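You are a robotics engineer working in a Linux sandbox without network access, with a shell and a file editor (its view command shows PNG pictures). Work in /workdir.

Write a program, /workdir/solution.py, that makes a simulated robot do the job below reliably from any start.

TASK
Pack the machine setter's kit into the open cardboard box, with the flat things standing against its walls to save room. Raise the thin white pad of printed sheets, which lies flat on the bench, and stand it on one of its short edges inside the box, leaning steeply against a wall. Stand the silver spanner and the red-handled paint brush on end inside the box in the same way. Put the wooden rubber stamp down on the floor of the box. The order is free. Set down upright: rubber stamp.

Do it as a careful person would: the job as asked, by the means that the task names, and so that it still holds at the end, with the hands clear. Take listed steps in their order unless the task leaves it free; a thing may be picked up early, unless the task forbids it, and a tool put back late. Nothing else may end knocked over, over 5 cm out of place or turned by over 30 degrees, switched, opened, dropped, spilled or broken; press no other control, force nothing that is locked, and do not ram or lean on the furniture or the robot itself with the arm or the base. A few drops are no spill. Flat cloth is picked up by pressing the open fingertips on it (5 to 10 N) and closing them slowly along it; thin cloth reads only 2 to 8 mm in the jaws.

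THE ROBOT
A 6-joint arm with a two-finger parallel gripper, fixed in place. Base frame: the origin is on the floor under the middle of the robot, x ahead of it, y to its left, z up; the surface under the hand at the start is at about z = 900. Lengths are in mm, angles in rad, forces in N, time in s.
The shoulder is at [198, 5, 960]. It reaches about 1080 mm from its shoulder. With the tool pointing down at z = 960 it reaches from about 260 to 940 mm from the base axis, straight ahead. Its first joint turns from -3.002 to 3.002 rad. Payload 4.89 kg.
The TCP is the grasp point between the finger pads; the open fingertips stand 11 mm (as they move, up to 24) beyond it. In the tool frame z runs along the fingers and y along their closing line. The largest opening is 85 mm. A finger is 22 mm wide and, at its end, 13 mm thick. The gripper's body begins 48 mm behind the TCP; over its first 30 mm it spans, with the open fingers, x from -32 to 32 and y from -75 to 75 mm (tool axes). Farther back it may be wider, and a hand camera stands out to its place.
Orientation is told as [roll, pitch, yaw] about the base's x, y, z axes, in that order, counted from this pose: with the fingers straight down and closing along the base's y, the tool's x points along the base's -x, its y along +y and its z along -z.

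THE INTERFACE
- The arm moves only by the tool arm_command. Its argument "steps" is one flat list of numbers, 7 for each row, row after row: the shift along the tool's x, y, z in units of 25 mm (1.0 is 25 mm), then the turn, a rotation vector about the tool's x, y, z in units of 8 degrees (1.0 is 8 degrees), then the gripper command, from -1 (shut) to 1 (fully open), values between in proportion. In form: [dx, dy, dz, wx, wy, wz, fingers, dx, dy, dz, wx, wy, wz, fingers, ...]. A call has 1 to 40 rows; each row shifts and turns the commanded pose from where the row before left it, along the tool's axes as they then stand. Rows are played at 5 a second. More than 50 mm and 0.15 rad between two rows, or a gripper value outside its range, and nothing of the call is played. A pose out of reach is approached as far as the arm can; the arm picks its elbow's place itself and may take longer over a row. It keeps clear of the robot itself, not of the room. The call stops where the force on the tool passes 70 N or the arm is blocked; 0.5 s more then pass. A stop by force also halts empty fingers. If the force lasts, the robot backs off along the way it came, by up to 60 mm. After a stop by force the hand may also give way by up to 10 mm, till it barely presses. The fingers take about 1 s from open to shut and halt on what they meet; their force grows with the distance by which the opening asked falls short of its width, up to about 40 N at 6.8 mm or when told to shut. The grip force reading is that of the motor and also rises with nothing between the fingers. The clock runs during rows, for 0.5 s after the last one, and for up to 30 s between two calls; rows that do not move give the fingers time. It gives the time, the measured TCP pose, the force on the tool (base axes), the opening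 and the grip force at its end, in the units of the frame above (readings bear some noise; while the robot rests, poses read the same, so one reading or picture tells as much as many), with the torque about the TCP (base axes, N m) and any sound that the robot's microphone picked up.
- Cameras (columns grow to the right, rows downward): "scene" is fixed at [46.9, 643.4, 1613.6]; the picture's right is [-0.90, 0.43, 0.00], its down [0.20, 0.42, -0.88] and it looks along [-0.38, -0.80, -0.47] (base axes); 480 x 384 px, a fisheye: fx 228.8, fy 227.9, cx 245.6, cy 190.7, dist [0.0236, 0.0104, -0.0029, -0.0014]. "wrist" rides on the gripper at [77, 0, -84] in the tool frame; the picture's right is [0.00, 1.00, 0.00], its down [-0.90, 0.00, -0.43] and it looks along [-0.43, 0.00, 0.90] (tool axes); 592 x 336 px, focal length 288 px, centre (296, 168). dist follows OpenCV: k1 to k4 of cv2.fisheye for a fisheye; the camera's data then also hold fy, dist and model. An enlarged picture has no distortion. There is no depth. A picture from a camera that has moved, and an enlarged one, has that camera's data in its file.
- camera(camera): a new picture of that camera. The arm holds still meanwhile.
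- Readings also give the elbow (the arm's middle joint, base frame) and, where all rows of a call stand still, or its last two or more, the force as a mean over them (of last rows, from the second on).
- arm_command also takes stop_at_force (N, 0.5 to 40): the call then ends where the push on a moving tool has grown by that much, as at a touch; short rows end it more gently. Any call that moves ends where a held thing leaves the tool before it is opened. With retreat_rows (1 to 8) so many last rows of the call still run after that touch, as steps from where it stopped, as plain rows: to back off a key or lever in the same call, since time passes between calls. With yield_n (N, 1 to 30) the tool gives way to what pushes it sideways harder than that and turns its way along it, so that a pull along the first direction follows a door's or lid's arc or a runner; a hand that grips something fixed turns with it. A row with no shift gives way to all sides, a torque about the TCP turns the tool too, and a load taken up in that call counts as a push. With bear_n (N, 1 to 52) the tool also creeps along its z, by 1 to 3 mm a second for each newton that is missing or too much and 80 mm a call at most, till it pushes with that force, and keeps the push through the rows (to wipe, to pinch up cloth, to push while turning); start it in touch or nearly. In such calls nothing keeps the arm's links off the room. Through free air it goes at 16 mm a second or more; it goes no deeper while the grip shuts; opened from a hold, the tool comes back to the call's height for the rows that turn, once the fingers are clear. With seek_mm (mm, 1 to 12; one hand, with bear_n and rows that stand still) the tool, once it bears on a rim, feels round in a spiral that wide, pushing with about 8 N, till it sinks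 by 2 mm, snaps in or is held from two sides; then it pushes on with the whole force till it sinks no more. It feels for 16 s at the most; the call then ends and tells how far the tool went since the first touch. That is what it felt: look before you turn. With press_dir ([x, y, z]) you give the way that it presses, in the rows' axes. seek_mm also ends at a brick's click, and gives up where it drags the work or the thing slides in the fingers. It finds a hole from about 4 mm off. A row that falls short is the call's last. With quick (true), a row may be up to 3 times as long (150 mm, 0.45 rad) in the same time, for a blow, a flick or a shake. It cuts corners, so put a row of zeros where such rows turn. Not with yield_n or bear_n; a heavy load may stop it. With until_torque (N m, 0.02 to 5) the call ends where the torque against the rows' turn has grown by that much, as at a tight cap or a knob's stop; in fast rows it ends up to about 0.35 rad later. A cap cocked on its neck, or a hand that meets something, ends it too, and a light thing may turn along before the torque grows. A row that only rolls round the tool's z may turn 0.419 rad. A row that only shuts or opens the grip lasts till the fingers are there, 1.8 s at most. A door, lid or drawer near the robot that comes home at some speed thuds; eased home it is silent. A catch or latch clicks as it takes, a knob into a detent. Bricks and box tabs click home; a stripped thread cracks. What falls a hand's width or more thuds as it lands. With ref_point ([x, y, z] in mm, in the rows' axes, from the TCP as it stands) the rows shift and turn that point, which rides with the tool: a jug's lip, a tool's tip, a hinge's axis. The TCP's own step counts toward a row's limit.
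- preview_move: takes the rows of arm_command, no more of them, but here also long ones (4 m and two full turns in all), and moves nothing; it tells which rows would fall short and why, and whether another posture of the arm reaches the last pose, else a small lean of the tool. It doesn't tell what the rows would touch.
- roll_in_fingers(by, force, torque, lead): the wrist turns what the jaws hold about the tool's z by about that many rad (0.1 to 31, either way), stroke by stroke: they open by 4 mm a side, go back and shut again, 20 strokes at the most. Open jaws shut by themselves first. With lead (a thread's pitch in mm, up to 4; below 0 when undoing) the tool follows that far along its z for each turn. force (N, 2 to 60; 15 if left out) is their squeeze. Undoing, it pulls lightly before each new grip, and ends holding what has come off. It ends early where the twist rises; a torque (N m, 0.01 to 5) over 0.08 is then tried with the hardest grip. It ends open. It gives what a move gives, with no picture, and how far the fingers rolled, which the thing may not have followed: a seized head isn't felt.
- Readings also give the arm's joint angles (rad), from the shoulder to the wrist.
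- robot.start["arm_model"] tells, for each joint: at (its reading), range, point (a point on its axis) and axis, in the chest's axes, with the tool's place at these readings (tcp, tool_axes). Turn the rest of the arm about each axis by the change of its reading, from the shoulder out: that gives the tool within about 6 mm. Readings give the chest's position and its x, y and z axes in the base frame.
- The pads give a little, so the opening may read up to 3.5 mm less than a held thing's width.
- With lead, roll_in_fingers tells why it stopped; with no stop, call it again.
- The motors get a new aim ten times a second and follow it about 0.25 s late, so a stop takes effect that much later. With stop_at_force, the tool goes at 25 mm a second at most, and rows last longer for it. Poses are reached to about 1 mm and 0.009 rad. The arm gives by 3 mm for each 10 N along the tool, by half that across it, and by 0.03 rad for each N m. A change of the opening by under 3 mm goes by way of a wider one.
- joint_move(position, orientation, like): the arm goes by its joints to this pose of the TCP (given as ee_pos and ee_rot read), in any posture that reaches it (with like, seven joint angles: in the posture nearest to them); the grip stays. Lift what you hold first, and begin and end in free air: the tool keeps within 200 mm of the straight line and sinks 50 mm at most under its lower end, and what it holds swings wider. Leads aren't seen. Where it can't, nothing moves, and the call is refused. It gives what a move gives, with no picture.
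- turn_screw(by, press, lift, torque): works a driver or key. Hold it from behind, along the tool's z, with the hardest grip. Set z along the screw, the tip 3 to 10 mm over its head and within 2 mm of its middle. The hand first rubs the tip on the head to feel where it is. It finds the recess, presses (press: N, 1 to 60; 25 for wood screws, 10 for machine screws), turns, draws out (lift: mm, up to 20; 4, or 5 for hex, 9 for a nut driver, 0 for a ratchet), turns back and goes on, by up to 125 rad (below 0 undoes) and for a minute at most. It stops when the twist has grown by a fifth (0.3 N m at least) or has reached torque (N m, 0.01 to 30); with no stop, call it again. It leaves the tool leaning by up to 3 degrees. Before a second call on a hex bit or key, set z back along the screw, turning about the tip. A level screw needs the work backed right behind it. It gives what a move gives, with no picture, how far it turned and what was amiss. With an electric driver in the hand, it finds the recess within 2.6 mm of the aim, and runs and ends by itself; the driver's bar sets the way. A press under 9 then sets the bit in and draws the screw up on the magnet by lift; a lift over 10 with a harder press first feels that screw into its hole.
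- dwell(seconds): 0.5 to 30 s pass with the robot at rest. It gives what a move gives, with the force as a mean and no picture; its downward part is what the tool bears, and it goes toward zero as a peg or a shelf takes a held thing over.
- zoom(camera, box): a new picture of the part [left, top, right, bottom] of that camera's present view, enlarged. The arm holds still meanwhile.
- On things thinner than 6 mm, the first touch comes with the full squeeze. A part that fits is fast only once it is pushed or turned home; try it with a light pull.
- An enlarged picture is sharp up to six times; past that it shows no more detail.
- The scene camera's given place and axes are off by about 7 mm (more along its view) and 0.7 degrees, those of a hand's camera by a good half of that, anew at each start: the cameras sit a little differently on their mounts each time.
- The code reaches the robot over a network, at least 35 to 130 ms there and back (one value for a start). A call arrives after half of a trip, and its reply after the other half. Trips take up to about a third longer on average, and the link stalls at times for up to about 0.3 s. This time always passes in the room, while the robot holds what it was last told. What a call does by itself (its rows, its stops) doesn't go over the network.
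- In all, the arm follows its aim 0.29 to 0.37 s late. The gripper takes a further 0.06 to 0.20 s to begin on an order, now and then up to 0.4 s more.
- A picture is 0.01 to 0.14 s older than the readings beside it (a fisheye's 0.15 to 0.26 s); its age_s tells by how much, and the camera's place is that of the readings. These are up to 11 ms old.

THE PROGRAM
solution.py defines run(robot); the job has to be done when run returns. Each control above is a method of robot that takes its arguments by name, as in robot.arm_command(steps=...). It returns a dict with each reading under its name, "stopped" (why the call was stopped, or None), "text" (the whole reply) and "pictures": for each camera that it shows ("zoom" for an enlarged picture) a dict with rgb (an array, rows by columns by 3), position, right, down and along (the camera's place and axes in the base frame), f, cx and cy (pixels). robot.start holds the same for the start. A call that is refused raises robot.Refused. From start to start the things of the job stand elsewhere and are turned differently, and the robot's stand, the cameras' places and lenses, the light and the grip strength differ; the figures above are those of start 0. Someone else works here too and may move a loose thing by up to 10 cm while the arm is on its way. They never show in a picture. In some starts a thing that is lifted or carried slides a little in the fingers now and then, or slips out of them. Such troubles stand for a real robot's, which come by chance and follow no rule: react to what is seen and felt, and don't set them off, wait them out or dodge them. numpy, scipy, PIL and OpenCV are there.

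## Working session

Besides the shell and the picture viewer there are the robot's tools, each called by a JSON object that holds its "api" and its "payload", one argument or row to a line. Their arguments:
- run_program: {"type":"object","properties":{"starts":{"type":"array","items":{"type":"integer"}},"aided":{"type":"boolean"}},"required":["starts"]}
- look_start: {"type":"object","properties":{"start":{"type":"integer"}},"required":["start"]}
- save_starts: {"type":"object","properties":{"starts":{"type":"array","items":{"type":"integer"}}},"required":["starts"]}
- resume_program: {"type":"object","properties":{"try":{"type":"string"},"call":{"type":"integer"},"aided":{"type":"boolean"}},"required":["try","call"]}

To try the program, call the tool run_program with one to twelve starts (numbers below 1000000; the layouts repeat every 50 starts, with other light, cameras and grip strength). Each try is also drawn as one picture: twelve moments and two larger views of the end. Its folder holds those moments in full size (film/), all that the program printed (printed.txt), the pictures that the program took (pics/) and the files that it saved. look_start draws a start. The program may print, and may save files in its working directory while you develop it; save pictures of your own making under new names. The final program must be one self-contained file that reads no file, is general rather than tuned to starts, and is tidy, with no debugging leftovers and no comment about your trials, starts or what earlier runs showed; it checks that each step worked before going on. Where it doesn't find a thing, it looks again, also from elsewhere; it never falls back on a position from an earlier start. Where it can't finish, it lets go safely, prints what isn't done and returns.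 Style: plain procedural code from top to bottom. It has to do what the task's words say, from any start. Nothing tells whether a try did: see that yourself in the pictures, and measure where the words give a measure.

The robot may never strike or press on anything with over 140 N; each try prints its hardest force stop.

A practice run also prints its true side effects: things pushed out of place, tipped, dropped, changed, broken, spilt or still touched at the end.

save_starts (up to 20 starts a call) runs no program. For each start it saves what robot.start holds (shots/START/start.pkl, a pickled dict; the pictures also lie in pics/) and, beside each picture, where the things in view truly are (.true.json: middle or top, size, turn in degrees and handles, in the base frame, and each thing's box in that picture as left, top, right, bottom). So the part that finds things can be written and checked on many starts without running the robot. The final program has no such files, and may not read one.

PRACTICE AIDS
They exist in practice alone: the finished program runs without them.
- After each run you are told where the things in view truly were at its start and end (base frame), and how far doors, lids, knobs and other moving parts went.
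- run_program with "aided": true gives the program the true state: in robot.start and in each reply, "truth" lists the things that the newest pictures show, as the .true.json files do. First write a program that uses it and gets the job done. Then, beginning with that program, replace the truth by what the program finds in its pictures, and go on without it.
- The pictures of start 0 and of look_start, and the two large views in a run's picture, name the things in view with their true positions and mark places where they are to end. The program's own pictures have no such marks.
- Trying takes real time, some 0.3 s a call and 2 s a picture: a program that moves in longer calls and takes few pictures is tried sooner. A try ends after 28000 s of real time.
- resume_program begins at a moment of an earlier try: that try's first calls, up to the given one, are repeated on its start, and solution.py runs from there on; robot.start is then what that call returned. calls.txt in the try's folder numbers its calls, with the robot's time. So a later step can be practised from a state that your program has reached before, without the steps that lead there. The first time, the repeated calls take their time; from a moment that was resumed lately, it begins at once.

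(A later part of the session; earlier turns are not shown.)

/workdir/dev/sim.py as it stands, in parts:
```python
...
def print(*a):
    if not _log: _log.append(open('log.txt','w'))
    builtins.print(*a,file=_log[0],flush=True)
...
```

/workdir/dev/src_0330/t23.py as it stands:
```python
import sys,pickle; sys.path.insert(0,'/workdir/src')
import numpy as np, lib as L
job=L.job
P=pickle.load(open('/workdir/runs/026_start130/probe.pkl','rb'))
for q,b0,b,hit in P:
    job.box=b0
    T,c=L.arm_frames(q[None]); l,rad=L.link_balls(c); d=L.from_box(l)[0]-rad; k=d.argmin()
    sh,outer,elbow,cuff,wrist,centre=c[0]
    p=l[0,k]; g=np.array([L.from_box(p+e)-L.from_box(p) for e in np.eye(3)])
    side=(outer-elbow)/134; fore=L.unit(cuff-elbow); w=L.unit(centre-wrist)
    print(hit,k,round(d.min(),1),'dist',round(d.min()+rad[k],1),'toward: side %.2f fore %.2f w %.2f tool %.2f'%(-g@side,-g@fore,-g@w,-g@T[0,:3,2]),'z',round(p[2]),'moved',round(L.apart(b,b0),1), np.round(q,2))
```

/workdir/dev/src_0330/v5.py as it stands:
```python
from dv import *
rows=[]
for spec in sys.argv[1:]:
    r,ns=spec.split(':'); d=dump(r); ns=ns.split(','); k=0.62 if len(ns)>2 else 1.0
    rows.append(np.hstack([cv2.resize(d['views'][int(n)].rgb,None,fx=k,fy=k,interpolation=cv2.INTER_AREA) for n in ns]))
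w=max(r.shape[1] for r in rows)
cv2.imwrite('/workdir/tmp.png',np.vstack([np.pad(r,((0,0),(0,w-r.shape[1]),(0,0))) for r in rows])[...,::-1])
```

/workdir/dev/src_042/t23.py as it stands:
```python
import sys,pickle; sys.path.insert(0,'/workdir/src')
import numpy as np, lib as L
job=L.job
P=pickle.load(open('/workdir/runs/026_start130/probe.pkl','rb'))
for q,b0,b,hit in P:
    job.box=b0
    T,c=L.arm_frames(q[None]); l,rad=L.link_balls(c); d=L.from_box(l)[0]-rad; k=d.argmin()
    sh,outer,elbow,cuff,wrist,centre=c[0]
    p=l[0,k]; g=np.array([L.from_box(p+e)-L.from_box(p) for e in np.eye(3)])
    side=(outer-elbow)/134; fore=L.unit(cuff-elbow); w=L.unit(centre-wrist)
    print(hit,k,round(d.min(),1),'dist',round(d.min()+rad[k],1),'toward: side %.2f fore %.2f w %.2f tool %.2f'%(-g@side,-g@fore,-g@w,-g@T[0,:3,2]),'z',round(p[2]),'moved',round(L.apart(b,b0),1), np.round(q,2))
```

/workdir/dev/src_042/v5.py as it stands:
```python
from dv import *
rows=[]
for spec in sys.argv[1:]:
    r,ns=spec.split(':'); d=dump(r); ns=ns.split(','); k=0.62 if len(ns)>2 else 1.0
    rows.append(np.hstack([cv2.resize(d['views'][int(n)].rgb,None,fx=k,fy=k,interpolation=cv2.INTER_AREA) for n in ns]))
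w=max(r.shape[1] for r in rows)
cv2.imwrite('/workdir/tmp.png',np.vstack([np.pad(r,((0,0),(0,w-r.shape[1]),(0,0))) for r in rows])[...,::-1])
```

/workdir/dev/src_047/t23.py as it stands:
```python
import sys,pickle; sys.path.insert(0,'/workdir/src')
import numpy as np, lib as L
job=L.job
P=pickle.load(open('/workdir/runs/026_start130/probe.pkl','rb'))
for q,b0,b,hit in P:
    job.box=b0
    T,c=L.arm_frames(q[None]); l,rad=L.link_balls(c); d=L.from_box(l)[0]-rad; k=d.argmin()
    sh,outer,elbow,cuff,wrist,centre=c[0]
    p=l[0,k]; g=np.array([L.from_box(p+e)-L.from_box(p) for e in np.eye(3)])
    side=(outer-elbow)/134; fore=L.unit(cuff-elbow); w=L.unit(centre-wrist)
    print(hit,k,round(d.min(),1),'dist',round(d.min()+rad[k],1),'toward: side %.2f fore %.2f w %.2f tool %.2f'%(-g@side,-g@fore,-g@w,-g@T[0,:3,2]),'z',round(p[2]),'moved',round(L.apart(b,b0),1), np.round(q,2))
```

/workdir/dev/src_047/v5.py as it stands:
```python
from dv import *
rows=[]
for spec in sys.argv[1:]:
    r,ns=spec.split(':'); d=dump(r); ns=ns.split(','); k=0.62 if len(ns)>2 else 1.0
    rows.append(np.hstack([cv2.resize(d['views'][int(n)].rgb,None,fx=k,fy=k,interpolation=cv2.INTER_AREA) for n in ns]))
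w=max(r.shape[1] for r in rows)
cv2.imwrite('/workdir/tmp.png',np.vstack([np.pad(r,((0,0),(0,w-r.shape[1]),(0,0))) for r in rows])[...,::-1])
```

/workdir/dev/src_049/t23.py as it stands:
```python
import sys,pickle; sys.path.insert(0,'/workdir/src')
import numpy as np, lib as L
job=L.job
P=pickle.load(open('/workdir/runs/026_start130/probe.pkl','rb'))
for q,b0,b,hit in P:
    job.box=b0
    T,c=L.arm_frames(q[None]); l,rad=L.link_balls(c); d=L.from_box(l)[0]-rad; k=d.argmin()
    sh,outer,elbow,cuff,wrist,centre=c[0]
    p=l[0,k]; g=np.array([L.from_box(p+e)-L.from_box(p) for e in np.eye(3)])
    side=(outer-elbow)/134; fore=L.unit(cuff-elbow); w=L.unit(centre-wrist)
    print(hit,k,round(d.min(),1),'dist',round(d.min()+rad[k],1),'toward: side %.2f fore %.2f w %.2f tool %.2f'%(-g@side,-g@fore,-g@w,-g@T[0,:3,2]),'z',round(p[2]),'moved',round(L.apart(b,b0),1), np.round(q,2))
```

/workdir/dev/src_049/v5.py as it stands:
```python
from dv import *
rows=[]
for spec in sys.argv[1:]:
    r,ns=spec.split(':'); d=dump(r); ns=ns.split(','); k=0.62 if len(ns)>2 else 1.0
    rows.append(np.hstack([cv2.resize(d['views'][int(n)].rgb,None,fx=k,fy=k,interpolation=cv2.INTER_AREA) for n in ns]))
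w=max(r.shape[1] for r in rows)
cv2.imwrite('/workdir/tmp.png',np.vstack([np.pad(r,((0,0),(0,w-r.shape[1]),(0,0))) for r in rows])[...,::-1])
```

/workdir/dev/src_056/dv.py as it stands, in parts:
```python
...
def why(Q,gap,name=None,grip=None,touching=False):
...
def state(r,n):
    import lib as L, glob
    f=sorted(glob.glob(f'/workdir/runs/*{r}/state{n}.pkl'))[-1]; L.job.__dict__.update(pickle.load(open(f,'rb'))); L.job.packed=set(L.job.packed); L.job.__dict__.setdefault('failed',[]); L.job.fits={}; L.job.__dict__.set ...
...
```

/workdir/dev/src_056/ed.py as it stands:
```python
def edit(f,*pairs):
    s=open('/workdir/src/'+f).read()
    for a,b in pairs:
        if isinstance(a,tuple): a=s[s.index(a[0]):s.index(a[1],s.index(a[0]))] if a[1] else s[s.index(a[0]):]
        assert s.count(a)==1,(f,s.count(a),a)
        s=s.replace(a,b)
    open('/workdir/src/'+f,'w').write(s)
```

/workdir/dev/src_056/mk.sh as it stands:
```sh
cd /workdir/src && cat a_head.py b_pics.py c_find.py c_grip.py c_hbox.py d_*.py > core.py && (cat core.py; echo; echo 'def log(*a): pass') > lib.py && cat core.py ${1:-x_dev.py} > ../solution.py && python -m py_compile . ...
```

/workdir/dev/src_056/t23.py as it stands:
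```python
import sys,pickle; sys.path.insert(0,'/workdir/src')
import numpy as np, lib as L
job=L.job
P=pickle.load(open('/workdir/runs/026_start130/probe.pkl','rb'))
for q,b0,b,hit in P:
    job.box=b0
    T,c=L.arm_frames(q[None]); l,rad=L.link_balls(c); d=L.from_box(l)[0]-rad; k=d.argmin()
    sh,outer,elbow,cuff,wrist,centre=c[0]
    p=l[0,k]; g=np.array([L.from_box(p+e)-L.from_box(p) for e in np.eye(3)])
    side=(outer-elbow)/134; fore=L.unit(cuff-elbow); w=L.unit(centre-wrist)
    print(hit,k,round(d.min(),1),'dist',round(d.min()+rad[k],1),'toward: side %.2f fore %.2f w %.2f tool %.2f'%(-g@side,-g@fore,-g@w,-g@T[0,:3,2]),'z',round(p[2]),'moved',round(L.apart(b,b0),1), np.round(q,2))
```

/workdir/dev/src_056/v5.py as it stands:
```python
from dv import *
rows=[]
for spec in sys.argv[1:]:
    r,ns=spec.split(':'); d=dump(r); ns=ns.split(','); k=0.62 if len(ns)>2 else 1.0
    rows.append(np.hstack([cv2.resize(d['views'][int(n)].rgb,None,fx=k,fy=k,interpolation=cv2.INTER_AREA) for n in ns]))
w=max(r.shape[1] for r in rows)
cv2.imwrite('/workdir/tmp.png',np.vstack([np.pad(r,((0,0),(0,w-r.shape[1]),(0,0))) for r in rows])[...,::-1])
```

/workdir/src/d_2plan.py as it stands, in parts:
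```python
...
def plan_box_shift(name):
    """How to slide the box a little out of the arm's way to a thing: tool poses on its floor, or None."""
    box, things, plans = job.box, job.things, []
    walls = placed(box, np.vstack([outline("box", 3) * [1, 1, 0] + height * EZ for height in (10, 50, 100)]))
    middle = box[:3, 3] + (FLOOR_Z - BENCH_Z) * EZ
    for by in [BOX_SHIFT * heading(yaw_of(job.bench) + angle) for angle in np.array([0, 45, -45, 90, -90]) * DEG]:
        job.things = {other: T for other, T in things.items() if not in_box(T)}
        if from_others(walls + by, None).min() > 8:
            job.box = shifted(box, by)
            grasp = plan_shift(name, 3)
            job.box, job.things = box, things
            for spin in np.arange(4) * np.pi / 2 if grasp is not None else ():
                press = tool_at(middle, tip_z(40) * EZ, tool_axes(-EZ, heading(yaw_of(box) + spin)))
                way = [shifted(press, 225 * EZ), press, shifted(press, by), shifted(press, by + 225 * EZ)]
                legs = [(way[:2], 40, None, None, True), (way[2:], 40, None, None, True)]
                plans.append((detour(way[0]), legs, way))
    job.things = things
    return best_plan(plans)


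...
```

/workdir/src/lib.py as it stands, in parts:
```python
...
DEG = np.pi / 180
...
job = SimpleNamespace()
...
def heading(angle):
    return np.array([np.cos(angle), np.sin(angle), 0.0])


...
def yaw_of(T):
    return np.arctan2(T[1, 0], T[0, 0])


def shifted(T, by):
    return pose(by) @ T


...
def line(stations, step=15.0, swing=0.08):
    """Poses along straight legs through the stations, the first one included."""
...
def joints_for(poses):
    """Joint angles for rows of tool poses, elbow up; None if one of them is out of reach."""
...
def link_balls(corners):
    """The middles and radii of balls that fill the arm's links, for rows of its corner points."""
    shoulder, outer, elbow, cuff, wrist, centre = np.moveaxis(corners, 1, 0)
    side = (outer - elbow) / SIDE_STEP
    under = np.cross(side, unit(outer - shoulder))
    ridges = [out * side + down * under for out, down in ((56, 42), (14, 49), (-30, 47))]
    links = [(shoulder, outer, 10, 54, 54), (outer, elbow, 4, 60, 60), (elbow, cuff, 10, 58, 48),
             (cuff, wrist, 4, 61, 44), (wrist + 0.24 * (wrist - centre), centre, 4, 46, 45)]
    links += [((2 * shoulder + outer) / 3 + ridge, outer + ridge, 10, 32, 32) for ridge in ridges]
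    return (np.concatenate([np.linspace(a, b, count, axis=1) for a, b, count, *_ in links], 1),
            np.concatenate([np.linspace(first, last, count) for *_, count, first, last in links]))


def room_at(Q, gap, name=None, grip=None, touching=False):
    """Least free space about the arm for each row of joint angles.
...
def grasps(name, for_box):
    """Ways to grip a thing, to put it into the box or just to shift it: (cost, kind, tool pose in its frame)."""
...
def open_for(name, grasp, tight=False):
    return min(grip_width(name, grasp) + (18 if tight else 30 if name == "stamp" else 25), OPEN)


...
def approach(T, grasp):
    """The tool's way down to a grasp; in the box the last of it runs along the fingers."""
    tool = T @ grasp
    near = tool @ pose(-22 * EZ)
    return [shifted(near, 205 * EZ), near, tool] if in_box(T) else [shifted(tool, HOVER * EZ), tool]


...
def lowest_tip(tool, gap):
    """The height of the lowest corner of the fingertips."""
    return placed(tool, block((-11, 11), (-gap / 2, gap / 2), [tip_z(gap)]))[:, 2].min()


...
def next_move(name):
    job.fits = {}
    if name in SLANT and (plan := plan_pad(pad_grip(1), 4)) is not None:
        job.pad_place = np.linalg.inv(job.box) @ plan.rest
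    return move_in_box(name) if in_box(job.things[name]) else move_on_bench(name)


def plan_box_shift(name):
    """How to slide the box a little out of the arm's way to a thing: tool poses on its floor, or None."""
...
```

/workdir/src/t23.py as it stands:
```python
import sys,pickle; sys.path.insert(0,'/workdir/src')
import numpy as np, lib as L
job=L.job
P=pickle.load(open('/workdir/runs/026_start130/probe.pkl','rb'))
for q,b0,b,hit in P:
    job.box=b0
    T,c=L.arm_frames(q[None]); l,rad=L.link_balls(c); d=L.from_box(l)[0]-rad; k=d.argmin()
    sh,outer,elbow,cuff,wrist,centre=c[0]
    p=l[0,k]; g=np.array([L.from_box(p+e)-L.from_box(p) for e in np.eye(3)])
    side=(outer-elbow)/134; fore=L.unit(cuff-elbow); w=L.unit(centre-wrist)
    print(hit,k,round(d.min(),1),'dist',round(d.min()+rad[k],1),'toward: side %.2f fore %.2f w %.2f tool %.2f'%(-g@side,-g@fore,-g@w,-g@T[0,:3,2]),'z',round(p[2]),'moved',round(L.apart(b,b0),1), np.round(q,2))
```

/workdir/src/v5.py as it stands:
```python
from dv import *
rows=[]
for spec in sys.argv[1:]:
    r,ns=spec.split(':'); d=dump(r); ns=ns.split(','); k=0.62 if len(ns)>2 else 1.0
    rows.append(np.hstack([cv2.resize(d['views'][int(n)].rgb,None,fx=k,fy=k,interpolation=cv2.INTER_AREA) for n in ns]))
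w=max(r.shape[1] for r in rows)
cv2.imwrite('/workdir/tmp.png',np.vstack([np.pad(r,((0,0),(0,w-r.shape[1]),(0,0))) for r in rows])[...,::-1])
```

```bash
cd /workdir/runs; sed -n 5,45p 039_start167/log.txt | cut -c1-200; cd ../src; python t23.py | cut -c1-150
```

```text
  28.9 spot pad 0.92 [523.0 -28.8 903.0 y133.0] err [-2.6 -0.2] -0.0 tilt 0 pic10
  69.8 spot box 0.96 [254.8 -404.3 1100.0 y136.7] err [2.2 0.3] 0.7 tilt None pic11
  69.8 move stamp None call25
  69.8 move box shift call25
  97.1 touch -0.04
 109.6 MOVED box [ 253. -406. 1000.] -44.00 -> [ 280. -433. 1000.] -44.00 tilt 0 pic12
 109.6 spot box 0.94 [280.9 -430.6 1100.0 y-43.3] err [1.1 0.2] 0.7 tilt None pic12
 112.7 spot box 0.95 [281.8 -431.3 1100.0 y-43.2] err [2.2 0.3] 0.8 tilt None pic13
 112.7 move stamp shift call36
 137.6 spot stamp 0.89 [123.1 -959.0 939.0 y140.6] err [-2.1  0.9] -1.4 tilt 0 pic14
 143.6 call41 STOP stopped in row 15: the arm was blocked (forearm on something outside); the commanded pose is now the measured  [] rows 15 p [118.4, -947.9, 1002.5] w 62.0 held None since 143.6
 143.6 miss False 32.88 [-0.2, 1.0, 0.7]
 146.8 spot stamp 0.89 [123.4 -958.7 939.0 y141.0] err [-2.1  0.5] -1.0 tilt 0 pic15
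 146.8 move stamp shift call44
 151.4 spot stamp 0.90 [123.1 -958.5 939.0 y141.3] err [-1.8  0.5] -0.7 tilt 0 pic16
 158.7 call49 STOP stopped in row 3: the arm was blocked (forearm on something outside); the commanded pose is now the measured o [] rows 11 p [117.4, -947.0, 1000.9] w 39.4 held None since 158.7
 158.7 shut 39.40 32.00
 158.7 miss True 31.28 [0.2, 0.1, -0.2]
 162.7 spot stamp 0.89 [123.6 -958.7 939.0 y141.8] err [-2.3  0.3] -0.2 tilt 0 pic17
 162.7 move stamp shift call52
 168.8 spot stamp 0.89 [123.3 -958.4 939.0 y141.7] err [-1.9  0.3] -0.3 tilt 0 pic18
 177.8 shut 31.40 32.00
 177.8 held stamp
 206.8 call60 SLIP stamp [-16.6  -0.1  28.9] -> [-14.5  -2.9  28.4] w 30.8 tilt 47 since 29.0 z 1020.0
 222.9 move stamp take call65
 235.9 MOVED stamp [ 122. -957.  939.] 142.00 -> [   0. -766.  939.] 78.00 tilt 0 pic19
 235.9 spot stamp 0.90 [1.0 -766.7 939.0 y74.3] err [-0.5 -1.1] -3.7 tilt 0 pic19
 245.3 shut 31.30 32.00
 245.3 held stamp
 272.2 over pic20 inhand [-6.1 -0.2 21.7] model [-6.5 -0.1 21.1] tilt 0 model 0 call74
 272.2 rim [ 99.2 100. ]
 286.2 floor True 0.00
 302.7 MOVED stamp [ 281. -434. 1170.] -24.00 -> [ 283. -432.  945.] -24.00 tilt 0 pic21
 302.7 spot box 0.98 [281.7 -431.0 1100.0 y-43.1] err [2.  0.5] 0.9 tilt None pic21
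 302.7 inbox stamp 0.64 [283.5 -432.3 945.0 y-24.6] err [ 0.6 -0.1] -0.6 tilt 0 my 0 dz 0 pic21
 302.7 move brush take call82
 312.5 spot brush 0.88 [773.4 -103.7 908.5 y-29.1] err [0.2 0.5] -2.1 tilt 0 pic22
 319.6 touch 0.11
 324.1 shut 30.60 27.34
 324.1 held brush
 327.5 OTHER plastic cup [1138.   50.  996.] tilt 0 nearest 738.61 pic23
moved 24 -14.0 dist 47.0 toward: side -0.87 fore 0.42 w 0.16 tool 0.46 z 1104 moved 2.8 [0.29 0.11 2.25 3.42 1.55 2.67]
blocked 24 11.9 dist 72.9 toward: side -0.11 fore 0.52 w 0.82 tool 0.52 z 1172 moved 1.0 [ 0.18  0.07  2.08  1.14  1.34 -0.65]
blocked 27 -0.1 dist 43.9 toward: side 0.79 fore 0.48 w 0.10 tool 0.24 z 1126 moved 0.0 [-0.89  0.09  2.2   2.33  1.98 -2.66]
moved 24 -12.6 dist 48.4 toward: side -0.79 fore 0.59 w 0.27 tool 0.71 z 1112 moved 2.2 [0.28 0.09 2.25 3.   1.78 2.74]
moved 24 -11.8 dist 49.2 toward: side -0.93 fore -0.03 w -0.29 tool -0.20 z 1112 moved 4.8 [0.28 0.2  2.12 3.7  1.6  0.22]
moved 24 0.6 dist 61.6 toward: side 0.19 fore 0.56 w -0.43 tool 0.62 z 1160 moved 1.0 [ 0.08  0.17  2.    2.62  0.55 -2.78]
moved 24 -4.1 dist 56.9 toward: side -0.96 fore -0.00 w -0.26 tool 0.15 z 1017 moved 2.0 [ 0.29  0.51  1.99  3.84  1.95 -1.56]
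moved 24 -13.8 dist 47.2 toward: side -0.72 fore 0.62 w 0.00 tool 0.25 z 1109 moved 3.6 [0.24 0.08 2.27 3.62 1.05 1.1 ]
moved 28 3.4 dist 49.4 toward: side 0.63 fore -0.45 w -0.47 tool 0.03 z 1086 moved 3.0 [-0.87  0.28  2.02  3.5   0.73 -2.43]
moved 24 -6.2 dist 54.8 toward: side -0.47 fore 0.44 w -0.78 tool 0.15 z 1148 moved 2.2 [ 0.18  0.24  1.94  3.16  1.05 -0.7 ]
moved 24 -11.8 dist 49.2 toward: side -0.72 fore 0.69 w 0.17 tool 0.45 z 1126 moved 4.2 [ 0.24  0.07  2.22  2.72  1.29 -1.3 ]
moved 25 -4.0 dist 51.3 toward: side 0.00 fore 0.54 w -0.62 tool 0.72 z 1151 moved 4.0 [0.   0.31 1.84 2.82 1.17 2.54]
blocked 24 -0.9 dist 60.1 toward: side 0.00 fore 0.57 w -0.93 tool 0.34 z 1160 moved 1.0 [-0.12  0.08  2.1   3.38  1.25  2.63]
moved 28 0.2 dist 46.2 toward: side 0.63 fore -0.16 w -0.76 tool -0.14 z 1124 moved 2.0 [-0.73  0.35  1.82  2.69  2.08 -1.13]
blocked 24 -4.7 dist 56.3 toward: side -0.32 fore 0.50 w -0.44 tool 0.74 z 1153 moved 1.4 [ 0.21  0.12  2.08  2.6   1.33 -1.08]
moved 24 -14.3 dist 46.7 toward: side -0.97 fore 0.23 w -0.11 tool -0.18 z 1107 moved 2.0 [ 0.29  0.15  2.19  3.6   1.19 -2.78]
blocked 25 -12.9 dist 42.4 toward: side 0.12 fore 0.52 w -0.97 tool 0.16 z 1142 moved 1.0 [-0.51  0.26  1.93  3.51  1.74 -2.1 ]
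blocked 24 -2.6 dist 58.4 toward: side -0.13 fore 0.54 w 0.04 tool 0.65 z 1158 moved 1.0 [0.16 0.19 1.97 2.1  0.84 1.37]
moved 29 -10.8 dist 34.9 toward: side 0.84 fore 0.42 w -0.30 tool -0.36 z 1118 moved 4.7 [-0.87  0.13  2.22  3.08  2.44  2.74]
blocked 24 -6.0 dist 55.0 toward: side -0.24 fore 0.47 w 0.88 tool 0.16 z 1153 moved 1.4 [0.14 0.38 1.72 0.94 0.88 2.15]
moved 24 -7.3 dist 53.7 toward: side -0.41 fore 0.58 w -0.66 tool 0.74 z 1149 moved 1.4 [0.21 0.09 2.13 3.07 1.95 1.31]
moved 24 -6.9 dist 54.1 toward: side -0.46 fore 0.44 w -0.88 tool 0.28 z 1148 moved 3.0 [0.18 0.26 1.91 3.46 1.8  2.55]
moved 24 -9.4 dist 51.6 toward: side -0.57 fore 0.83 w -0.04 tool 0.65 z 1128 moved 3.6 [ 0.22  0.06  2.22  3.17  1.3  -2.4 ]
blocked 24 -0.6 dist 60.4 toward: side 0.00 fore 0.50 w -0.76 tool 0.59 z 1160 moved 0.0 [-0.    0.11  2.07  2.96  1.15 -2.93]
moved 25 -7.5 dist 47.8 toward: side 0.03 fore 0.56 w -0.97 tool 0.23 z 1148 moved 2.0 [-0.02  0.28  1.89  3.5   1.78 -2.74]
moved 24 -4.1 dist 56.9 toward: side -0.95 fore -0.06 w -0.31 tool 0.37 z 1086 moved 2.2 [ 0.28  0.28  2.1   3.47  2.14 -0.06]
blocked 24 0.5 dist 61.5 toward: side -0.01 fore 0.63 w -0.27 tool 0.85 z 1161 moved 1.0 [ 0.1   0.07  2.1   2.53  1.1  -1.83]
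blocked 28 -1.5 dist 44.5 toward: side 0.19 fore 0.38 w -0.95 tool 0.28 z 1143 moved 1.0 [-0.72  0.24  1.88  3.31  1.18 -0.36]
none 24 -26.7 dist 34.3 toward: side -0.86 fore 0.50 w -0.02 tool 0.48 z 1028 moved 0.0 [ 0.26  0.3   2.3   3.7   1.45 -0.4 ]
```

```bash
cd /workdir/src; cp -r /workdir/src /workdir/dev/src_058 2>/dev/null; PYTHONPATH=. python - <<'E'
from ed import edit
edit('a_head.py',("""    ridges = [out * side + down * under for out, down in ((56, 42), (14, 49), (-30, 47))]
""",""),("""    links += [((2 * shoulder + outer) / 3 + ridge, outer + ridge, 10, 32, 32) for ridge in ridges]
""","""    for out, down, share, radius in ((35, 33, 0.7, 30), (56, 42, 0.12, 32), (14, 49, 0.12, 32), (-30, 47, 0.12, 32)):
        bulge = outer + out * side + down * under
        links.append((bulge + share * (shoulder - outer), bulge, 2 + int(14 * share), radius, radius))
"""))
E
sh mk.sh; python t69.py | cut -c1-120; cat > t71.py <<'E'
from dv import *
from lib import *
import time
state('058_start367',32); job.box_shifted=False
t=time.time(); print(next_move('stamp'),time.time()-t)
t=time.time(); w=plan_box_shift('stamp'); print(w and (w[2][:3,3]-w[1][:3,3]),time.time()-t)
box=job.box
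for far in (38,44):
  for angle in np.arange(-45,46,22.5):
    by=far*heading(yaw_of(job.bench)+angle*DEG)
    job.box=shifted(box,by)
    T=job.things['stamp']; res=[]
    for cost,kind,grasp in list(grasps('stamp',False)):
        gap=open_for('stamp',grasp); tool=T@grasp
        if lowest_tip(tool,gap)<901: continue
        Q=joints_for(line(approach(T,grasp)))
        if Q is None: continue
        res.append((room_at(Q,gap,'stamp',None,True).min(),kind,why(Q,gap,'stamp',None,True)))
    print(far,angle,max(res))
E
python t71.py
```

```text
045 [-1.497  1.006  0.496] model -2.0 43 nearest rim pt (along,side,under) [394.  35.  84.] rad 91.0
045 [-1.6    1.019  0.503] model -0.5 43 nearest rim pt (along,side,under) [404.  42.  84.] rad 94.0
045 [-1.662  1.027  0.504] model 3.3 44 nearest rim pt (along,side,under) [414.  48.  87.] rad 99.0
045 [-1.719  1.048  0.494] model 1.5 44 nearest rim pt (along,side,under) [428.  51.  85.] rad 99.0
045 [-1.78   1.08   0.501] model -1.2 45 nearest rim pt (along,side,under) [438.  63.  75.] rad 98.0
045 [-1.841  1.128  0.501] model 0.7 45 nearest rim pt (along,side,under) [430.  89.  49.] rad 102.0
046 [-1.379  0.996  0.497] model -0.4 43 nearest rim pt (along,side,under) [388.  27.  85.] rad 89.0
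046 [-1.279  0.998  0.476] model 5.0 47 nearest rim pt (along,side,under) [388.  21.  84.] rad 87.0
046 [-1.182  1.02   0.499] model 5.0 50 nearest rim pt (along,side,under) [400.  -9.  81.] rad 82.0
046 [-1.1    1.039  0.489] model 1.0 50 nearest rim pt (along,side,under) [409. -41.  78.] rad 88.0
046 [-1.038  1.078  0.497] model 4.0 15 nearest rim pt (along,side,under) [417. -66.  65.] rad 92.0
046 [-0.979  1.081  0.494] model 2.9 15 nearest rim pt (along,side,under) [421. -91.  66.] rad 112.0
['/workdir/runs/042_start217/state102.pkl', '/workdir/runs/042_start217/state104.pkl', '/workdir/runs/042_start217/state
[ 279.32459425 -430.04791404] [ 121.54371217 -958.65930896  939.        ]
True
217 [-1.729  0.861  0.911] model 18.3 38 nearest rim pt (along,side,under) [296.  66.  70.] rad 96.0
217 [-1.729  0.915  0.996] model 5.3 38 nearest rim pt (along,side,under) [311.  56.  63.] rad 84.0
None 2.3749732971191406
[ 26.86207473 -26.87803827   0.        ] 4.30794882774353
38 -45.0 (np.float64(-3.0360130783779518), (42, 1), 'box -3 row 5/6 link38 at [  4. -73. 220.] total -3')
38 -22.5 (np.float64(3.3809014784148417), (42, 1), 'box 3 row 5/6 link38 at [  4. -73. 220.] total 3')
38 0.0 (np.float64(6.15646397981876), (42, 1), 'box 6 row 5/6 link38 at [  4. -73. 220.] total 6')
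38 22.5 (np.float64(4.201230394889649), (42, 1), 'box 4 row 5/6 link38 at [  4. -73. 220.] total 4')
38 45.0 (np.float64(-1.742653912393262), (42, 1), 'box -2 row 5/6 link38 at [  4. -73. 220.] total -2')
44 -45.0 (np.float64(-0.1471509120468859), (42, 1), 'box -0 row 5/6 link38 at [  4. -73. 220.] total -0')
44 -22.5 (np.float64(7.886403112752781), (42, 1), 'box 8 row 5/6 link38 at [  4. -73. 220.] total 8')
44 0.0 (np.float64(11.279127415622973), (42, 1), 'box 11 row 5/6 link38 at [  4. -73. 220.] total 11')
44 22.5 (np.float64(8.892839492829914), (42, 1), 'box 9 row 5/6 link38 at [  4. -73. 220.] total 9')
44 45.0 (np.float64(1.5022039739250204), (42, 1), 'box 2 row 5/6 link38 at [  4. -73. 220.] total 2')
```

```bash
cd /workdir/src; sed -i 's/grasp = plan_shift(name, 3)/grasp = plan_shift(name, 0)/' d_2plan.py; cat d_1know.py; cat c_hbox.py; grep -E "rim|over|spot box|setback" ../runs/058_start375/log.txt | head -30 | cut -c1-170
```

```text
# ---------------------------------------------------------------- keeping track of the bench

def on_bench(points, margin=0.0):
    depth, along = np.moveaxis(within(job.bench, points)[..., :2], -1, 0)
    return (depth > margin) & (along > job.bench_ends[0] + margin) & (along < job.bench_ends[1] - margin)


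def map_clutter():
    """Keep of the surveyed points those that belong to neither the box nor the kit, as columns on the bench."""
    keep = from_box(job.points) > 6
    for name, T in job.things.items():
        balls = moved_balls(T, thing_balls(name))
        gaps, nearest = cKDTree(balls[:, :2]).query(job.points[:, :2])
        keep &= gaps - balls[nearest, 3] > 11
    job.points = job.points[keep]
    cells = np.unique(np.round(job.points / [4, 4, 8]), axis=0) * [4, 4, 8]
    columns = np.vstack([cells - drop * EZ for drop in range(0, 190, 8)])
    job.clutter = cKDTree(np.unique(columns[columns[:, 2] > BENCH_Z], axis=0))


def match_on_bench(name, views, middle, half, bonus=0.0):
    """The likeliest (likeness, pose) of a thing of the kit on the bench within `half` of the frame `middle`."""
    masks = [beside_box(view) for view in views]
    if name == "stamp":
        def allowed(point):
            return on_bench(point, -10) and np.all(np.abs(within(middle, point)[:2]) < np.add(half, 20))
        return match_stamp(views, masks, allowed)
    plane = flat_pose(*middle[:2, 3], BENCH_Z + FACE_Z[name], yaw_of(middle))
    sink = (SIZE[name][2] / 2 - FACE_Z[name]) * EZ
    found = [[(likeness, shifted(T, sink)) for likeness, T in match(looks_of(face), views, masks, plane, half, bonus)]
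             for face in (faces(name) if name == "pad" else [name])]
    if name == "spanner" and len(views) == 1:
        return likeliest(closer_look(views[0], [T for likeness, T in found[0] if likeness > 0.28]))
    return likeliest(best for best, *_ in found)


def spot(name, views, middle, half, bonus=0.0, doubt=1.0):
    """The pose of a thing on the bench, or None; with doubt under 1 a poorer likeness will do."""
    likeness, T = match_on_bench(name, views, middle, half, bonus)
    log("spot", name, likeness, T)
    return T if likeness > SURE[name] * doubt else None


def spot_in_box(name, views):
    """How likely a thing is in the box, on a scale where 1 is sure, and its pose there."""
    likeness, T = likeliest_in_box(name, views)
    log("deep", name, likeness, T, *views)
    return likeness / SURE_IN_BOX[name], T


def spot_box(views, middle, half):
    """The pose of the box, from its rim, within `half` of the frame `middle`; or None."""
    plane = flat_pose(*middle[:2, 3], RIM_Z, yaw_of(middle))
    likeness, T = match(looks_of("box"), views, [beside_held(view) for view in views], plane, half)[0]
    log("spot", "box", likeness, T)
    if likeness < SURE["box"]:
        return None
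    return flat_pose(*T[:2, 3], BENCH_Z, yaw_of(middle) + wrap(2 * (yaw_of(T) - yaw_of(middle))) / 2)


def whole_bench():
    return job.bench @ pose([260, job.bench_ends.mean(), 0]), (260, np.ptp(job.bench_ends) / 2)


def survey():
    """Find the bench, the box, the kit and the clutter."""
    job.gap = SHUT
    for azimuth in (0, 0.5, -0.5):
        views = [sweep_to(620 * heading(azimuth), -6 * DEG)]
        if views[0] is not None and find_bench(views):
            break
    else:
        raise Setback("the bench was not found")
    job.box = None
    for shift in (0, 45):
        views += survey_views(shift)
        calibrate(views)
        balance_white(views)
        for view in views:
            view.free = hand_free(view, SHUT)
        find_bench(views)
        job.box = spot_box(views, *whole_bench())
        if job.box is not None:
            break
    else:
        raise Setback("the box was not found")
    job.points = placed(job.bench, block(np.arange(20, BACK_DEPTH, 30), np.arange(*job.bench_ends, 30), [150]))
    map_clutter()
    map_bench(filled_in(views))


def filled_in(views):
    """These pictures, and more of the stretches of the bench that the sweep could not reach."""
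    for count, along in enumerate(np.arange(500, job.bench_ends[0] + 120, -80)):
        if min(abs(within(job.bench, view.pose[:3, 3])[1] - along) for view in views) > 55:
            target = placed(job.bench, [[160 if count % 2 else 270, along, 0]])[0]
            try:
                views = views + [look_at(target, 500, yaw_of(job.bench))]
            except Setback:
                continue
    return views


def map_bench(views):
    """Note where the kit lies on the bench, and what else stands there."""
    for name in sorted(set(SIZE) - boxed_things()):
        T = spot(name, views, *whole_bench())
        if T is not None:
            job.things[name] = T
    points = surface_points(views, [beside_box(view) for view in views], np.arange(BENCH_Z - 16, BENCH_Z + 180, 8))
    points = points[(points[:, 2] > BENCH_Z + 10) & on_bench(points, -12)]
    job.points = points[cKDTree(points).query(points, 14)[0][:, -1] < 9]
    map_clutter()


def fresh_views():
    """New pictures of the whole bench."""
    job.gap = SHUT
    look_at(placed(job.bench, [[150, 500, 0]])[0], 520)
    return filled_in(survey_views(job.dice.uniform(-45, 45)))


def look_at(target, height, square=None, aside=np.zeros(3)):
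    """A picture of a point from about so high above it, if possible with the picture's top along `square`."""
    inward = unit((ARM_BASE - target) * [1, 1, 0])
    plans = []
    for lower, nearer, top in product((0, 40, 80), (0, 35, 100, 200, 300), np.arange(12) * np.pi / 6):
        top = top + (0 if square is None else square)
        goal = camera_pose(target + aside + (height - lower) * EZ + nearer * inward, target, heading(top), 9 * DEG)
        Q = joints_for(goal[None])
        if Q is not None:
            askew = 0 if square is None else abs(np.sin(top - square))
            cost = lower / 10 + nearer / 8 + 7 * askew + 1.5 * np.linalg.norm(Q[0] - job.joints)
            plans.append((cost, [([goal], *load())], goal))
    goal = best_plan(plans, 15, 30)
    if goal is None:
        raise Setback("there is no place to look from")
    travel(goal)
    return snap()


def find_box():
    """Look down into the box and bring its pose, and that of what is in it, up to date."""
    job.lost.add("box")
    for height in (330, 330, 380, 380):
        view = look_at(job.box[:3, 3] + (RIM_Z - BENCH_Z) * EZ, height, yaw_of(job.box) + np.pi / 2)
        box = spot_box([view], job.box, (150, 150))
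        if box is not None:
            change, moved = box @ np.linalg.inv(job.box), apart(box, job.box)
            job.things.update({name: change @ T for name, T in job.things.items() if in_box(T)})
            job.box = box
            if moved < 25:
                job.lost.discard("box")
                return view
    raise Setback("the box was not found again")


def box_views():
    """Pictures of the inside of the box from over its four sides."""
    return [look_at(job.box[:3, 3] + 60 * EZ, 380, yaw_of(job.box) + np.pi / 2, job.box[:3, :3] @ [x, y, 0])
            for x, y in ((85, 0), (0, 65), (-85, 0), (0, -65))]


def up_end(name, T, share=1.0):
    """The frame of a thing, moved along it toward its higher end by this share of the way."""
    return shifted(T, share * SIZE[name][0] / 2 * np.sign(T[2, 0]) * T[:3, 0])


def stands_well(name, T):
    """Whether a thing is in the box, the stamp upright and the others leaning steeply on a wall."""
    if name == "stamp":
        return in_box(T) and T[2, 2] > 0.98
    return in_box(T) and abs(T[2, 0]) > np.sin(STEEP) and not in_box(up_end(name, T), -27)


def record(name, T):
    """Note where a thing was seen, and whether it counts as packed; the stamp only does once it was set down."""
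    job.things[name] = T
    job.lost.discard(name)
    if not stands_well(name, T):
        job.packed.discard(name)
    elif name != "stamp":
        job.packed.add(name)


def check_box():
    """Make sure that what has been packed still stands as it should; what has fallen shows well on the floor."""
    job.gap = OPEN
    view, views = find_box(), None
    for name in [name for name in ORDER if name in job.packed]:
        likeness, T = seen_in_box(name, view)
        log("inbox", name, likeness, T)
        if likeness < SURE["packed"] or not stands_well(name, T):
            views = views or box_views()
            sureness, T = spot_in_box(name, views)
            if sureness < (0.8 if between(T, job.things[name]) < 30 else 1):
                continue
        record(name, T)


def view_round(place):
    """A picture of the bench round a place; the camera keeps to the side away from the box."""
    point = np.array([*place[:2, 3], BENCH_Z])
    return look_at(point, 420, aside=unit(point - job.box[:3, 3]) * job.dice.uniform(10, 70) * in_box(place, 150))


def look_round(name, place):
    """The pose of a thing on the bench round a place, or None."""
    return spot(name, [view_round(place)], place, (220, 220))


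def spanner_on_edge(place):
    """The pose of the spanner if it stands on its thin edge round a place, or None."""
    view, plane = view_round(place), flat_pose(*place[:2, 3], BENCH_Z + 13, yaw_of(place))
    for likeness, T in match(looks_of("spanner edge"), [view], [beside_box(view)], plane, (220, 220)):
        line_of = placed(T, block(range(-80, 81, 20), [0], [0]))
        log("edge", likeness, T)
        if likeness > SURE["spanner"] and on_bench(line_of, 15).all() and from_others(line_of, "spanner").min() > 8:
            return T @ pose([0, 0, 0], turn(EX, np.pi / 2))
    return None


def sightings(name):
    """Poses of a thing, or None, from one place to look after the other; a doubtful one comes last."""
    last, sureness = job.things.get(name), None
    if last is not None and not in_box(last):
        yield look_round(name, last)
    if last is not None and in_box(last, 200):
        check_box()
        sureness, boxed = spot_in_box(name, box_views())
        yield boxed if sureness > 1 else None
    else:
        yield from sightings_on_bench(name)
    sides = [job.box @ pose([*(BOX_HALF + 70) * side, 0]) for side in ((1, 0), (0, 1), (-1, 0), (0, -1))]
    for side in sorted(sides, key=lambda side: between(side, job.things.get(name, job.bench))):
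        if on_bench(side[:3, 3], -40):
            yield look_round(name, side)
    if sureness is None:
        sureness, boxed = spot_in_box(name, box_views())
    else:
        yield from sightings_on_bench(name)
    yield boxed if sureness > 0.8 else None
    if name == "spanner" and last is not None:
        yield spanner_on_edge(last)


def sightings_on_bench(name):
    guess = spot(name, fresh_views(), *whole_bench(), doubt=0.5)
    if guess is not None:
        yield look_round(name, guess)


def search(name):
    """Look for a thing round its last place, in the box and all over the bench."""
    new = name not in job.things
    job.lost.add(name)
    T = next((T for T in sightings(name) if T is not None), None)
    if T is None:
        raise Setback(f"the {name} was not found")
    record(name, T)
    if new:
        map_clutter()


def still_there(name, last):
    """Whether a thing is about at its last pose; if it looks the same both ways round, it is taken the old way."""
    T = job.things[name]
    if name in ("pad", "stamp") and T[:3, 0] @ last[:3, 0] < 0 and T[2, 2] > 0.9:
        T = job.things[name] = T @ pose([0, 0, 0], turn(EZ, np.pi))
    return between(T, last) < 12 and T[:3, 0] @ last[:3, 0] > (0.9 if name == "stamp" else 0.99)


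def look_again(name):
    """Look at a thing from here, and from better places if it is not as expected; tells whether it is."""
    last = job.things[name]
    T = None if in_box(last) else spot(name, [snap()], last, (60, 60), 0.08)
    if T is not None:
        job.things[name] = T
    if T is None or not still_there(name, last):
        search(name)
    return still_there(name, last)


def in_box(T, margin=0.0):
    return np.all(np.abs(within(job.box, T[:3, 3])[:2]) < BOX_HALF + margin)


def boxed_things():
    return {name for name, T in job.things.items() if in_box(T)}


def resting_in_box(balls, numbers):
    """Poses in which a body rests within the box's walls, for rows of x, y, yaw, pitch, roll and lift."""
    x, y, yaw, pitch, roll, lift = numbers.T
    axes = turn(EZ, yaw) @ turn(EY, pitch) @ turn(EX, roll)
    points = balls[:, :3] @ np.swapaxes(axes, 1, 2)
    low, high = (points - balls[:, 3:]).min(1), (points + balls[:, 3:]).max(1)
    slack = BOX_HALF + np.maximum(high[:, 2:] - low[:, 2:] - 190, 0) / 2 + 3
    place = np.clip(np.column_stack([x, y]), -slack - low[:, :2], slack - high[:, :2])
    return job.box @ pose(np.column_stack([place, FLOOR_Z - BENCH_Z - low[:, 2] + np.maximum(lift, 0)]), axes)


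def into_box(view, but):
    """Mask of the pixels that show the inside of the box, without its creases and all known things but one."""
    corners = block(*np.outer(BOX_HALF + 1, (-1, 1)), (FLOOR_Z - BENCH_Z, RIM_Z - BENCH_Z))
    mask = np.zeros_like(view.free)
    blot(mask, view, placed(job.box, corners), 1)
    spots = np.int32(pixels(view, placed(job.box, corners)))
    for a, b in zip(*np.nonzero((corners[:, None] != corners).sum(2) == 1)):
        cv2.line(mask, spots[a], spots[b], 0, 9)
    for name in boxed_things() - job.lost - {but}:
        balls = moved_balls(job.things[name], thing_balls(name))
        radii = (balls[:, 3] + 7) * view.lens[0, 0] / within(view.pose, balls[:, :3])[:, 2]
        for spot, radius in zip(pixels(view, balls[:, :3]), radii):
            cv2.circle(mask, np.int32(spot), int(radius), 0, -1)
    return mask * view.free


def unpropped(balls, poses):
    """A cost for standing steeply without leaning on a wall, unless a thing stands plumb."""
    points = placed(np.linalg.inv(job.box) @ poses, balls[:, :3])
    upper = points[..., 2] > points[..., 2].mean(1, keepdims=True)
    free = np.where(upper, (BOX_HALF - np.abs(points[..., :2])).min(-1) - balls[:, 3], 50).min(1)
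    slack = np.minimum(free - 3, 300 * np.abs(poses[:, 2, 2]) + 5)
    return 0.005 * np.clip(slack, 0, 25) * ramp(poses[:, 2, 3] - FLOOR_Z, 52, 65)


def box_looks(face, rest):
    """A thing's close looks, and how its colour differs from the cardboard."""
    name = face.split()[0]
    if name == "stamp":
        wood = thing_balls(name)[[*range(11), 10, 10, 10], :3] @ rest.T
        cues = [("warm", 0.4 / len(wood), [point * [1, 1, 0]], point[2]) for point in wood]
    elif name == "brush":
        cues = [("red", 0.15, block(range(-95, 6, 10), [0], [0]), 0)]
    else:
        xs, ys = (range(-66, 67, 6), [0]) if name == "spanner" else (range(-60, 61, 20), range(-40, 41, 20))
        body = block(xs, ys, [0])
        cues = [("pale", 0.4, body, 2), ("pale", -0.3, outline(name, 8), 2)]
    return np.vstack([close_looks(face, rest), probe_rows(cues)])


def match_in_box(face, views, rest):
    """The likeliest (likeness, pose) of a thing anywhere in the box: many guesses, bred on ever sharper maps."""
    name = face.split()[0]
    maps = [close_maps(view, into_box(view, name), True) for view in views]
    looks, balls = box_looks(face, rest), thing_balls(name)
    at_ends = np.abs(balls[:, 0]) > 0.7 * balls[-1, 0]
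    balls = moved_balls(pose([0, 0, 0], rest), balls) if name == "stamp" else balls[at_ends]

    def likeness(probes, hazy, poses):
        total = -unpropped(balls, poses)
        for view, layers in zip(views, hazy):
            ray = np.einsum("ni,nij->nj", view.pose[:3, 3] - poses[:, :3, 3], poses[:, :3, :3])
            broadside = np.interp(np.abs(unit(ray[:, 1:])[:, 1]), [0, 0.6], [0.3, 1])
            total = total + close_likeness(probes, view, layers, poses) * broadside / len(views)
        return total

    free = np.array([1, 1, 1] + [name != "stamp"] * 3)
    steps = np.array([1, 1, 0.015, 0.015, 0.04, 0.6])
    count = 10000 if name == "stamp" else 100000
    guesses = job.dice.uniform(-1, 1, (count, 6)) * [*BOX_HALF, np.pi, np.pi / 2, np.pi / 2, 0] * free
    guesses[:, 3:5] *= job.dice.uniform(size=(len(guesses), 2)) < [0.7, 0.4]
    guesses[::12, 3] = np.sign(guesses[::12, 3]) * np.pi / 2
    rounds = ((5, 8, 1500), (4, 6, 800), (3, 4, 400), (2, 1, 200), (1.5, 1, 100), (1, 1, 40), (0.6, 1, 10))
    for haze, every, kept in rounds:
        hazy = [blur(layers, haze) for layers in maps]
        probes = looks[::every] if every == 1 else looks[(looks[:, 4] > 0) | (looks[:, 3] < 4)][::every]
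        scores = np.concatenate([likeness(probes, hazy, resting_in_box(balls, part))
                                 for part in np.array_split(guesses, len(guesses) // 1000 + 1)])
        best = guesses[np.argsort(-scores)]
        best = best[np.sort(np.unique(np.round(best / (2 * haze * steps)), axis=0, return_index=True)[1])[:kept]]
        brood = [best + job.dice.normal(0, haze * steps, best.shape) * free for _ in range(6000 // kept)]
        guesses = np.vstack([best] + brood)
    return scores.max(), resting_in_box(balls, best[:1])[0] @ pose([0, 0, 0], rest)


def likeliest_in_box(name, views):
    rests = [rest[:3, :3] for rest in STAMP_RESTS] if name == "stamp" else [np.eye(3)]
    kinds = product(faces(name) if name == "spanner" else [name], rests)
    return likeliest(match_in_box(face, views, rest) for face, rest in kinds)
  40.9 spot box 0.76 [567.4 -70.8 1100.0 y-96.4] err [-0.7 -0.5] 0.6 tilt None pic15
  75.3 spot box 0.96 [566.9 -71.3 1100.0 y-96.5] err [-1.3 -0.1] 0.5 tilt None pic16
 125.6 over pic18 inhand [-9.1 -0.3 19.1] model [-9.4 -1.2 19.4] tilt 0 model 0 call44
 125.6 rim [95.9 97.2  4. ]
 132.6 spot box 0.98 [566.7 -71.7 1100.0 y-96.4] err [-1.7  0.1] 0.6 tilt None pic19
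 142.3 over pic20 inhand [-8.9 -0.5 19.6] model [-9.4 -1.2 19.4] tilt 0 model 0 call48
 142.3 rim [96.6 97.6  3.8]
 149.0 spot box 0.98 [566.2 -70.2 1100.0 y-96.7] err [-0.3  0.8] 0.3 tilt None pic21
 159.0 over pic22 inhand [-9.3 -0.2 19.8] model [-9.4 -1.2 19.4] tilt 0 model 0 call52
 159.0 rim [93.9 97.6  3.5]
 165.5 spot box 0.98 [566.1 -71.2 1100.0 y-96.5] err [-1.3  0.7] 0.5 tilt None pic23
 176.3 over pic24 inhand [-9.3  0.3 20. ] model [-9.4 -1.2 19.4] tilt 0 model 0 call56
 176.3 rim [96.1 97.8  3.6]
 183.4 spot box 0.98 [565.3 -71.2 1100.0 y-96.7] err [-1.4  1.6] 0.3 tilt None pic25
 183.4 setback stamp the stamp did not come to stand on the floor of the box call58
 253.4 over pic28 inhand [52.6  1.9 60.8] model [49.7 -0.4 57. ] tilt 77 model 76 call76
 258.9 over pic29 inhand [52.3  1.6 61.1] model [52.8  1.3 62.5] tilt 75 model 76 call78
 263.9 rim [92.1 88.  87.9]
 286.7 spot box 0.96 [566.8 -71.6 1100.0 y83.5] err [-1.6  0.1] 0.5 tilt None pic32
 417.5 over pic46 inhand [-1.1 -0.2 74.6] model [ 0.   0.  73.5] tilt 98 model 98 call141
 417.5 rim [100.   81.3  94.7]
 446.6 spot box 0.96 [566.8 -71.7 1100.0 y-96.3] err [-1.7  0. ] 0.7 tilt None pic47
 551.8 over pic51 inhand [22.8 -0.7 57.1] model [23.2  0.1 56.4] tilt 77 model 76 call176
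 558.5 rim [90.7 94.4 73.2]
 583.2 spot box 0.95 [566.8 -70.6 1100.0 y83.8] err [-0.6  0.1] 0.8 tilt None pic54
 617.9 over pic56 inhand [-0.4 -0.1 22.5] model [-0.8  0.7 22.4] tilt 0 model 0 call195
 617.9 rim [98.9 99.4]
 639.9 spot box 0.94 [567.1 -70.5 1100.0 y84.0] err [-0.5 -0.2] 1.0 tilt None pic57
```

```bash
cd /workdir/src; sed -n '/^def box_in_place/,/^def /p' *.py | head -40; python v5.py 058_start375:18,56; cat ../runs/0{48,49,55,58}_*/log.txt 2>/dev/null | grep " rim " | python -c "
import sys,re
for l in sys.stdin:
    v=[float(x) for x in re.findall(r'[\d.]+',l.split('rim')[1])]
    if v and min(v)<45: print(l.strip())
"
```

```text
def box_in_place(views):
    """Whether the box's rim shows where it is thought to be, on each side that the views see from within."""
    rim = shifted(job.box, (RIM_Z - BENCH_Z) * EZ)
    rings = np.array([outline("box", grown, 240) for grown in range(-9, 10, 3)])
    points, normals = placed(rim, rings * [1, 1, 0]), rings[0, :, 2]
    steps, counts = 0, 0
    for view in views:
        spots = pixels(view, points)
        x, y = (rings[0, :, :2] - within(rim, view.pose[:3, 3])[:2]).T
        from_within = x * np.cos(normals) + y * np.sin(normals) > 15
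        seen = from_within & (sample(np.float32(beside_held(view)), spots).min(0) > 0.99)
        wood = sample(warmth(blur(log_colour(view), 0.7)), spots)
        steps, counts = steps + (wood[:-2] - wood[2:]) * seen, counts + seen
    sides = [side for side in np.round(normals / (np.pi / 2)) % 4 == np.arange(4)[:, None] if counts[side].sum() > 8]
    contrasts = [steps[:, side].sum(1).max() / counts[side].sum() for side in sides]
    log("rim", np.array(contrasts) * 100)
    return min(contrasts, default=0) > SURE["rim"]


def close_looks(name, rest=np.eye(3)):
def box_in_place(views):
    """Whether the box's rim shows where it is thought to be, on each side that the views see from within."""
    rim = shifted(job.box, (RIM_Z - BENCH_Z) * EZ)
    rings = np.array([outline("box", grown, 240) for grown in range(-9, 10, 3)])
    points, normals = placed(rim, rings * [1, 1, 0]), rings[0, :, 2]
    steps, counts = 0, 0
    for view in views:
        spots = pixels(view, points)
        x, y = (rings[0, :, :2] - within(rim, view.pose[:3, 3])[:2]).T
        from_within = x * np.cos(normals) + y * np.sin(normals) > 15
        seen = from_within & (sample(np.float32(beside_held(view)), spots).min(0) > 0.99)
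        wood = sample(warmth(blur(log_colour(view), 0.7)), spots)
        steps, counts = steps + (wood[:-2] - wood[2:]) * seen, counts + seen
    sides = [side for side in np.round(normals / (np.pi / 2)) % 4 == np.arange(4)[:, None] if counts[side].sum() > 8]
    contrasts = [steps[:, side].sum(1).max() / counts[side].sum() for side in sides]
    log("rim", np.array(contrasts) * 100)
    return min(contrasts, default=0) > SURE["rim"]


def close_looks(name, rest=np.eye(3)):
100.7 rim [100.   97.7  91.8   4.4]
450.6 rim [ 3.6 26.4]
1044.3 rim [45.5 25.5 98.8]
252.8 rim [88.1 39.9]
398.4 rim [40.6 97.1 94.5]
125.6 rim [95.9 97.2  4. ]
142.3 rim [96.6 97.6  3.8]
159.0 rim [93.9 97.6  3.5]
176.3 rim [96.1 97.8  3.6]
```

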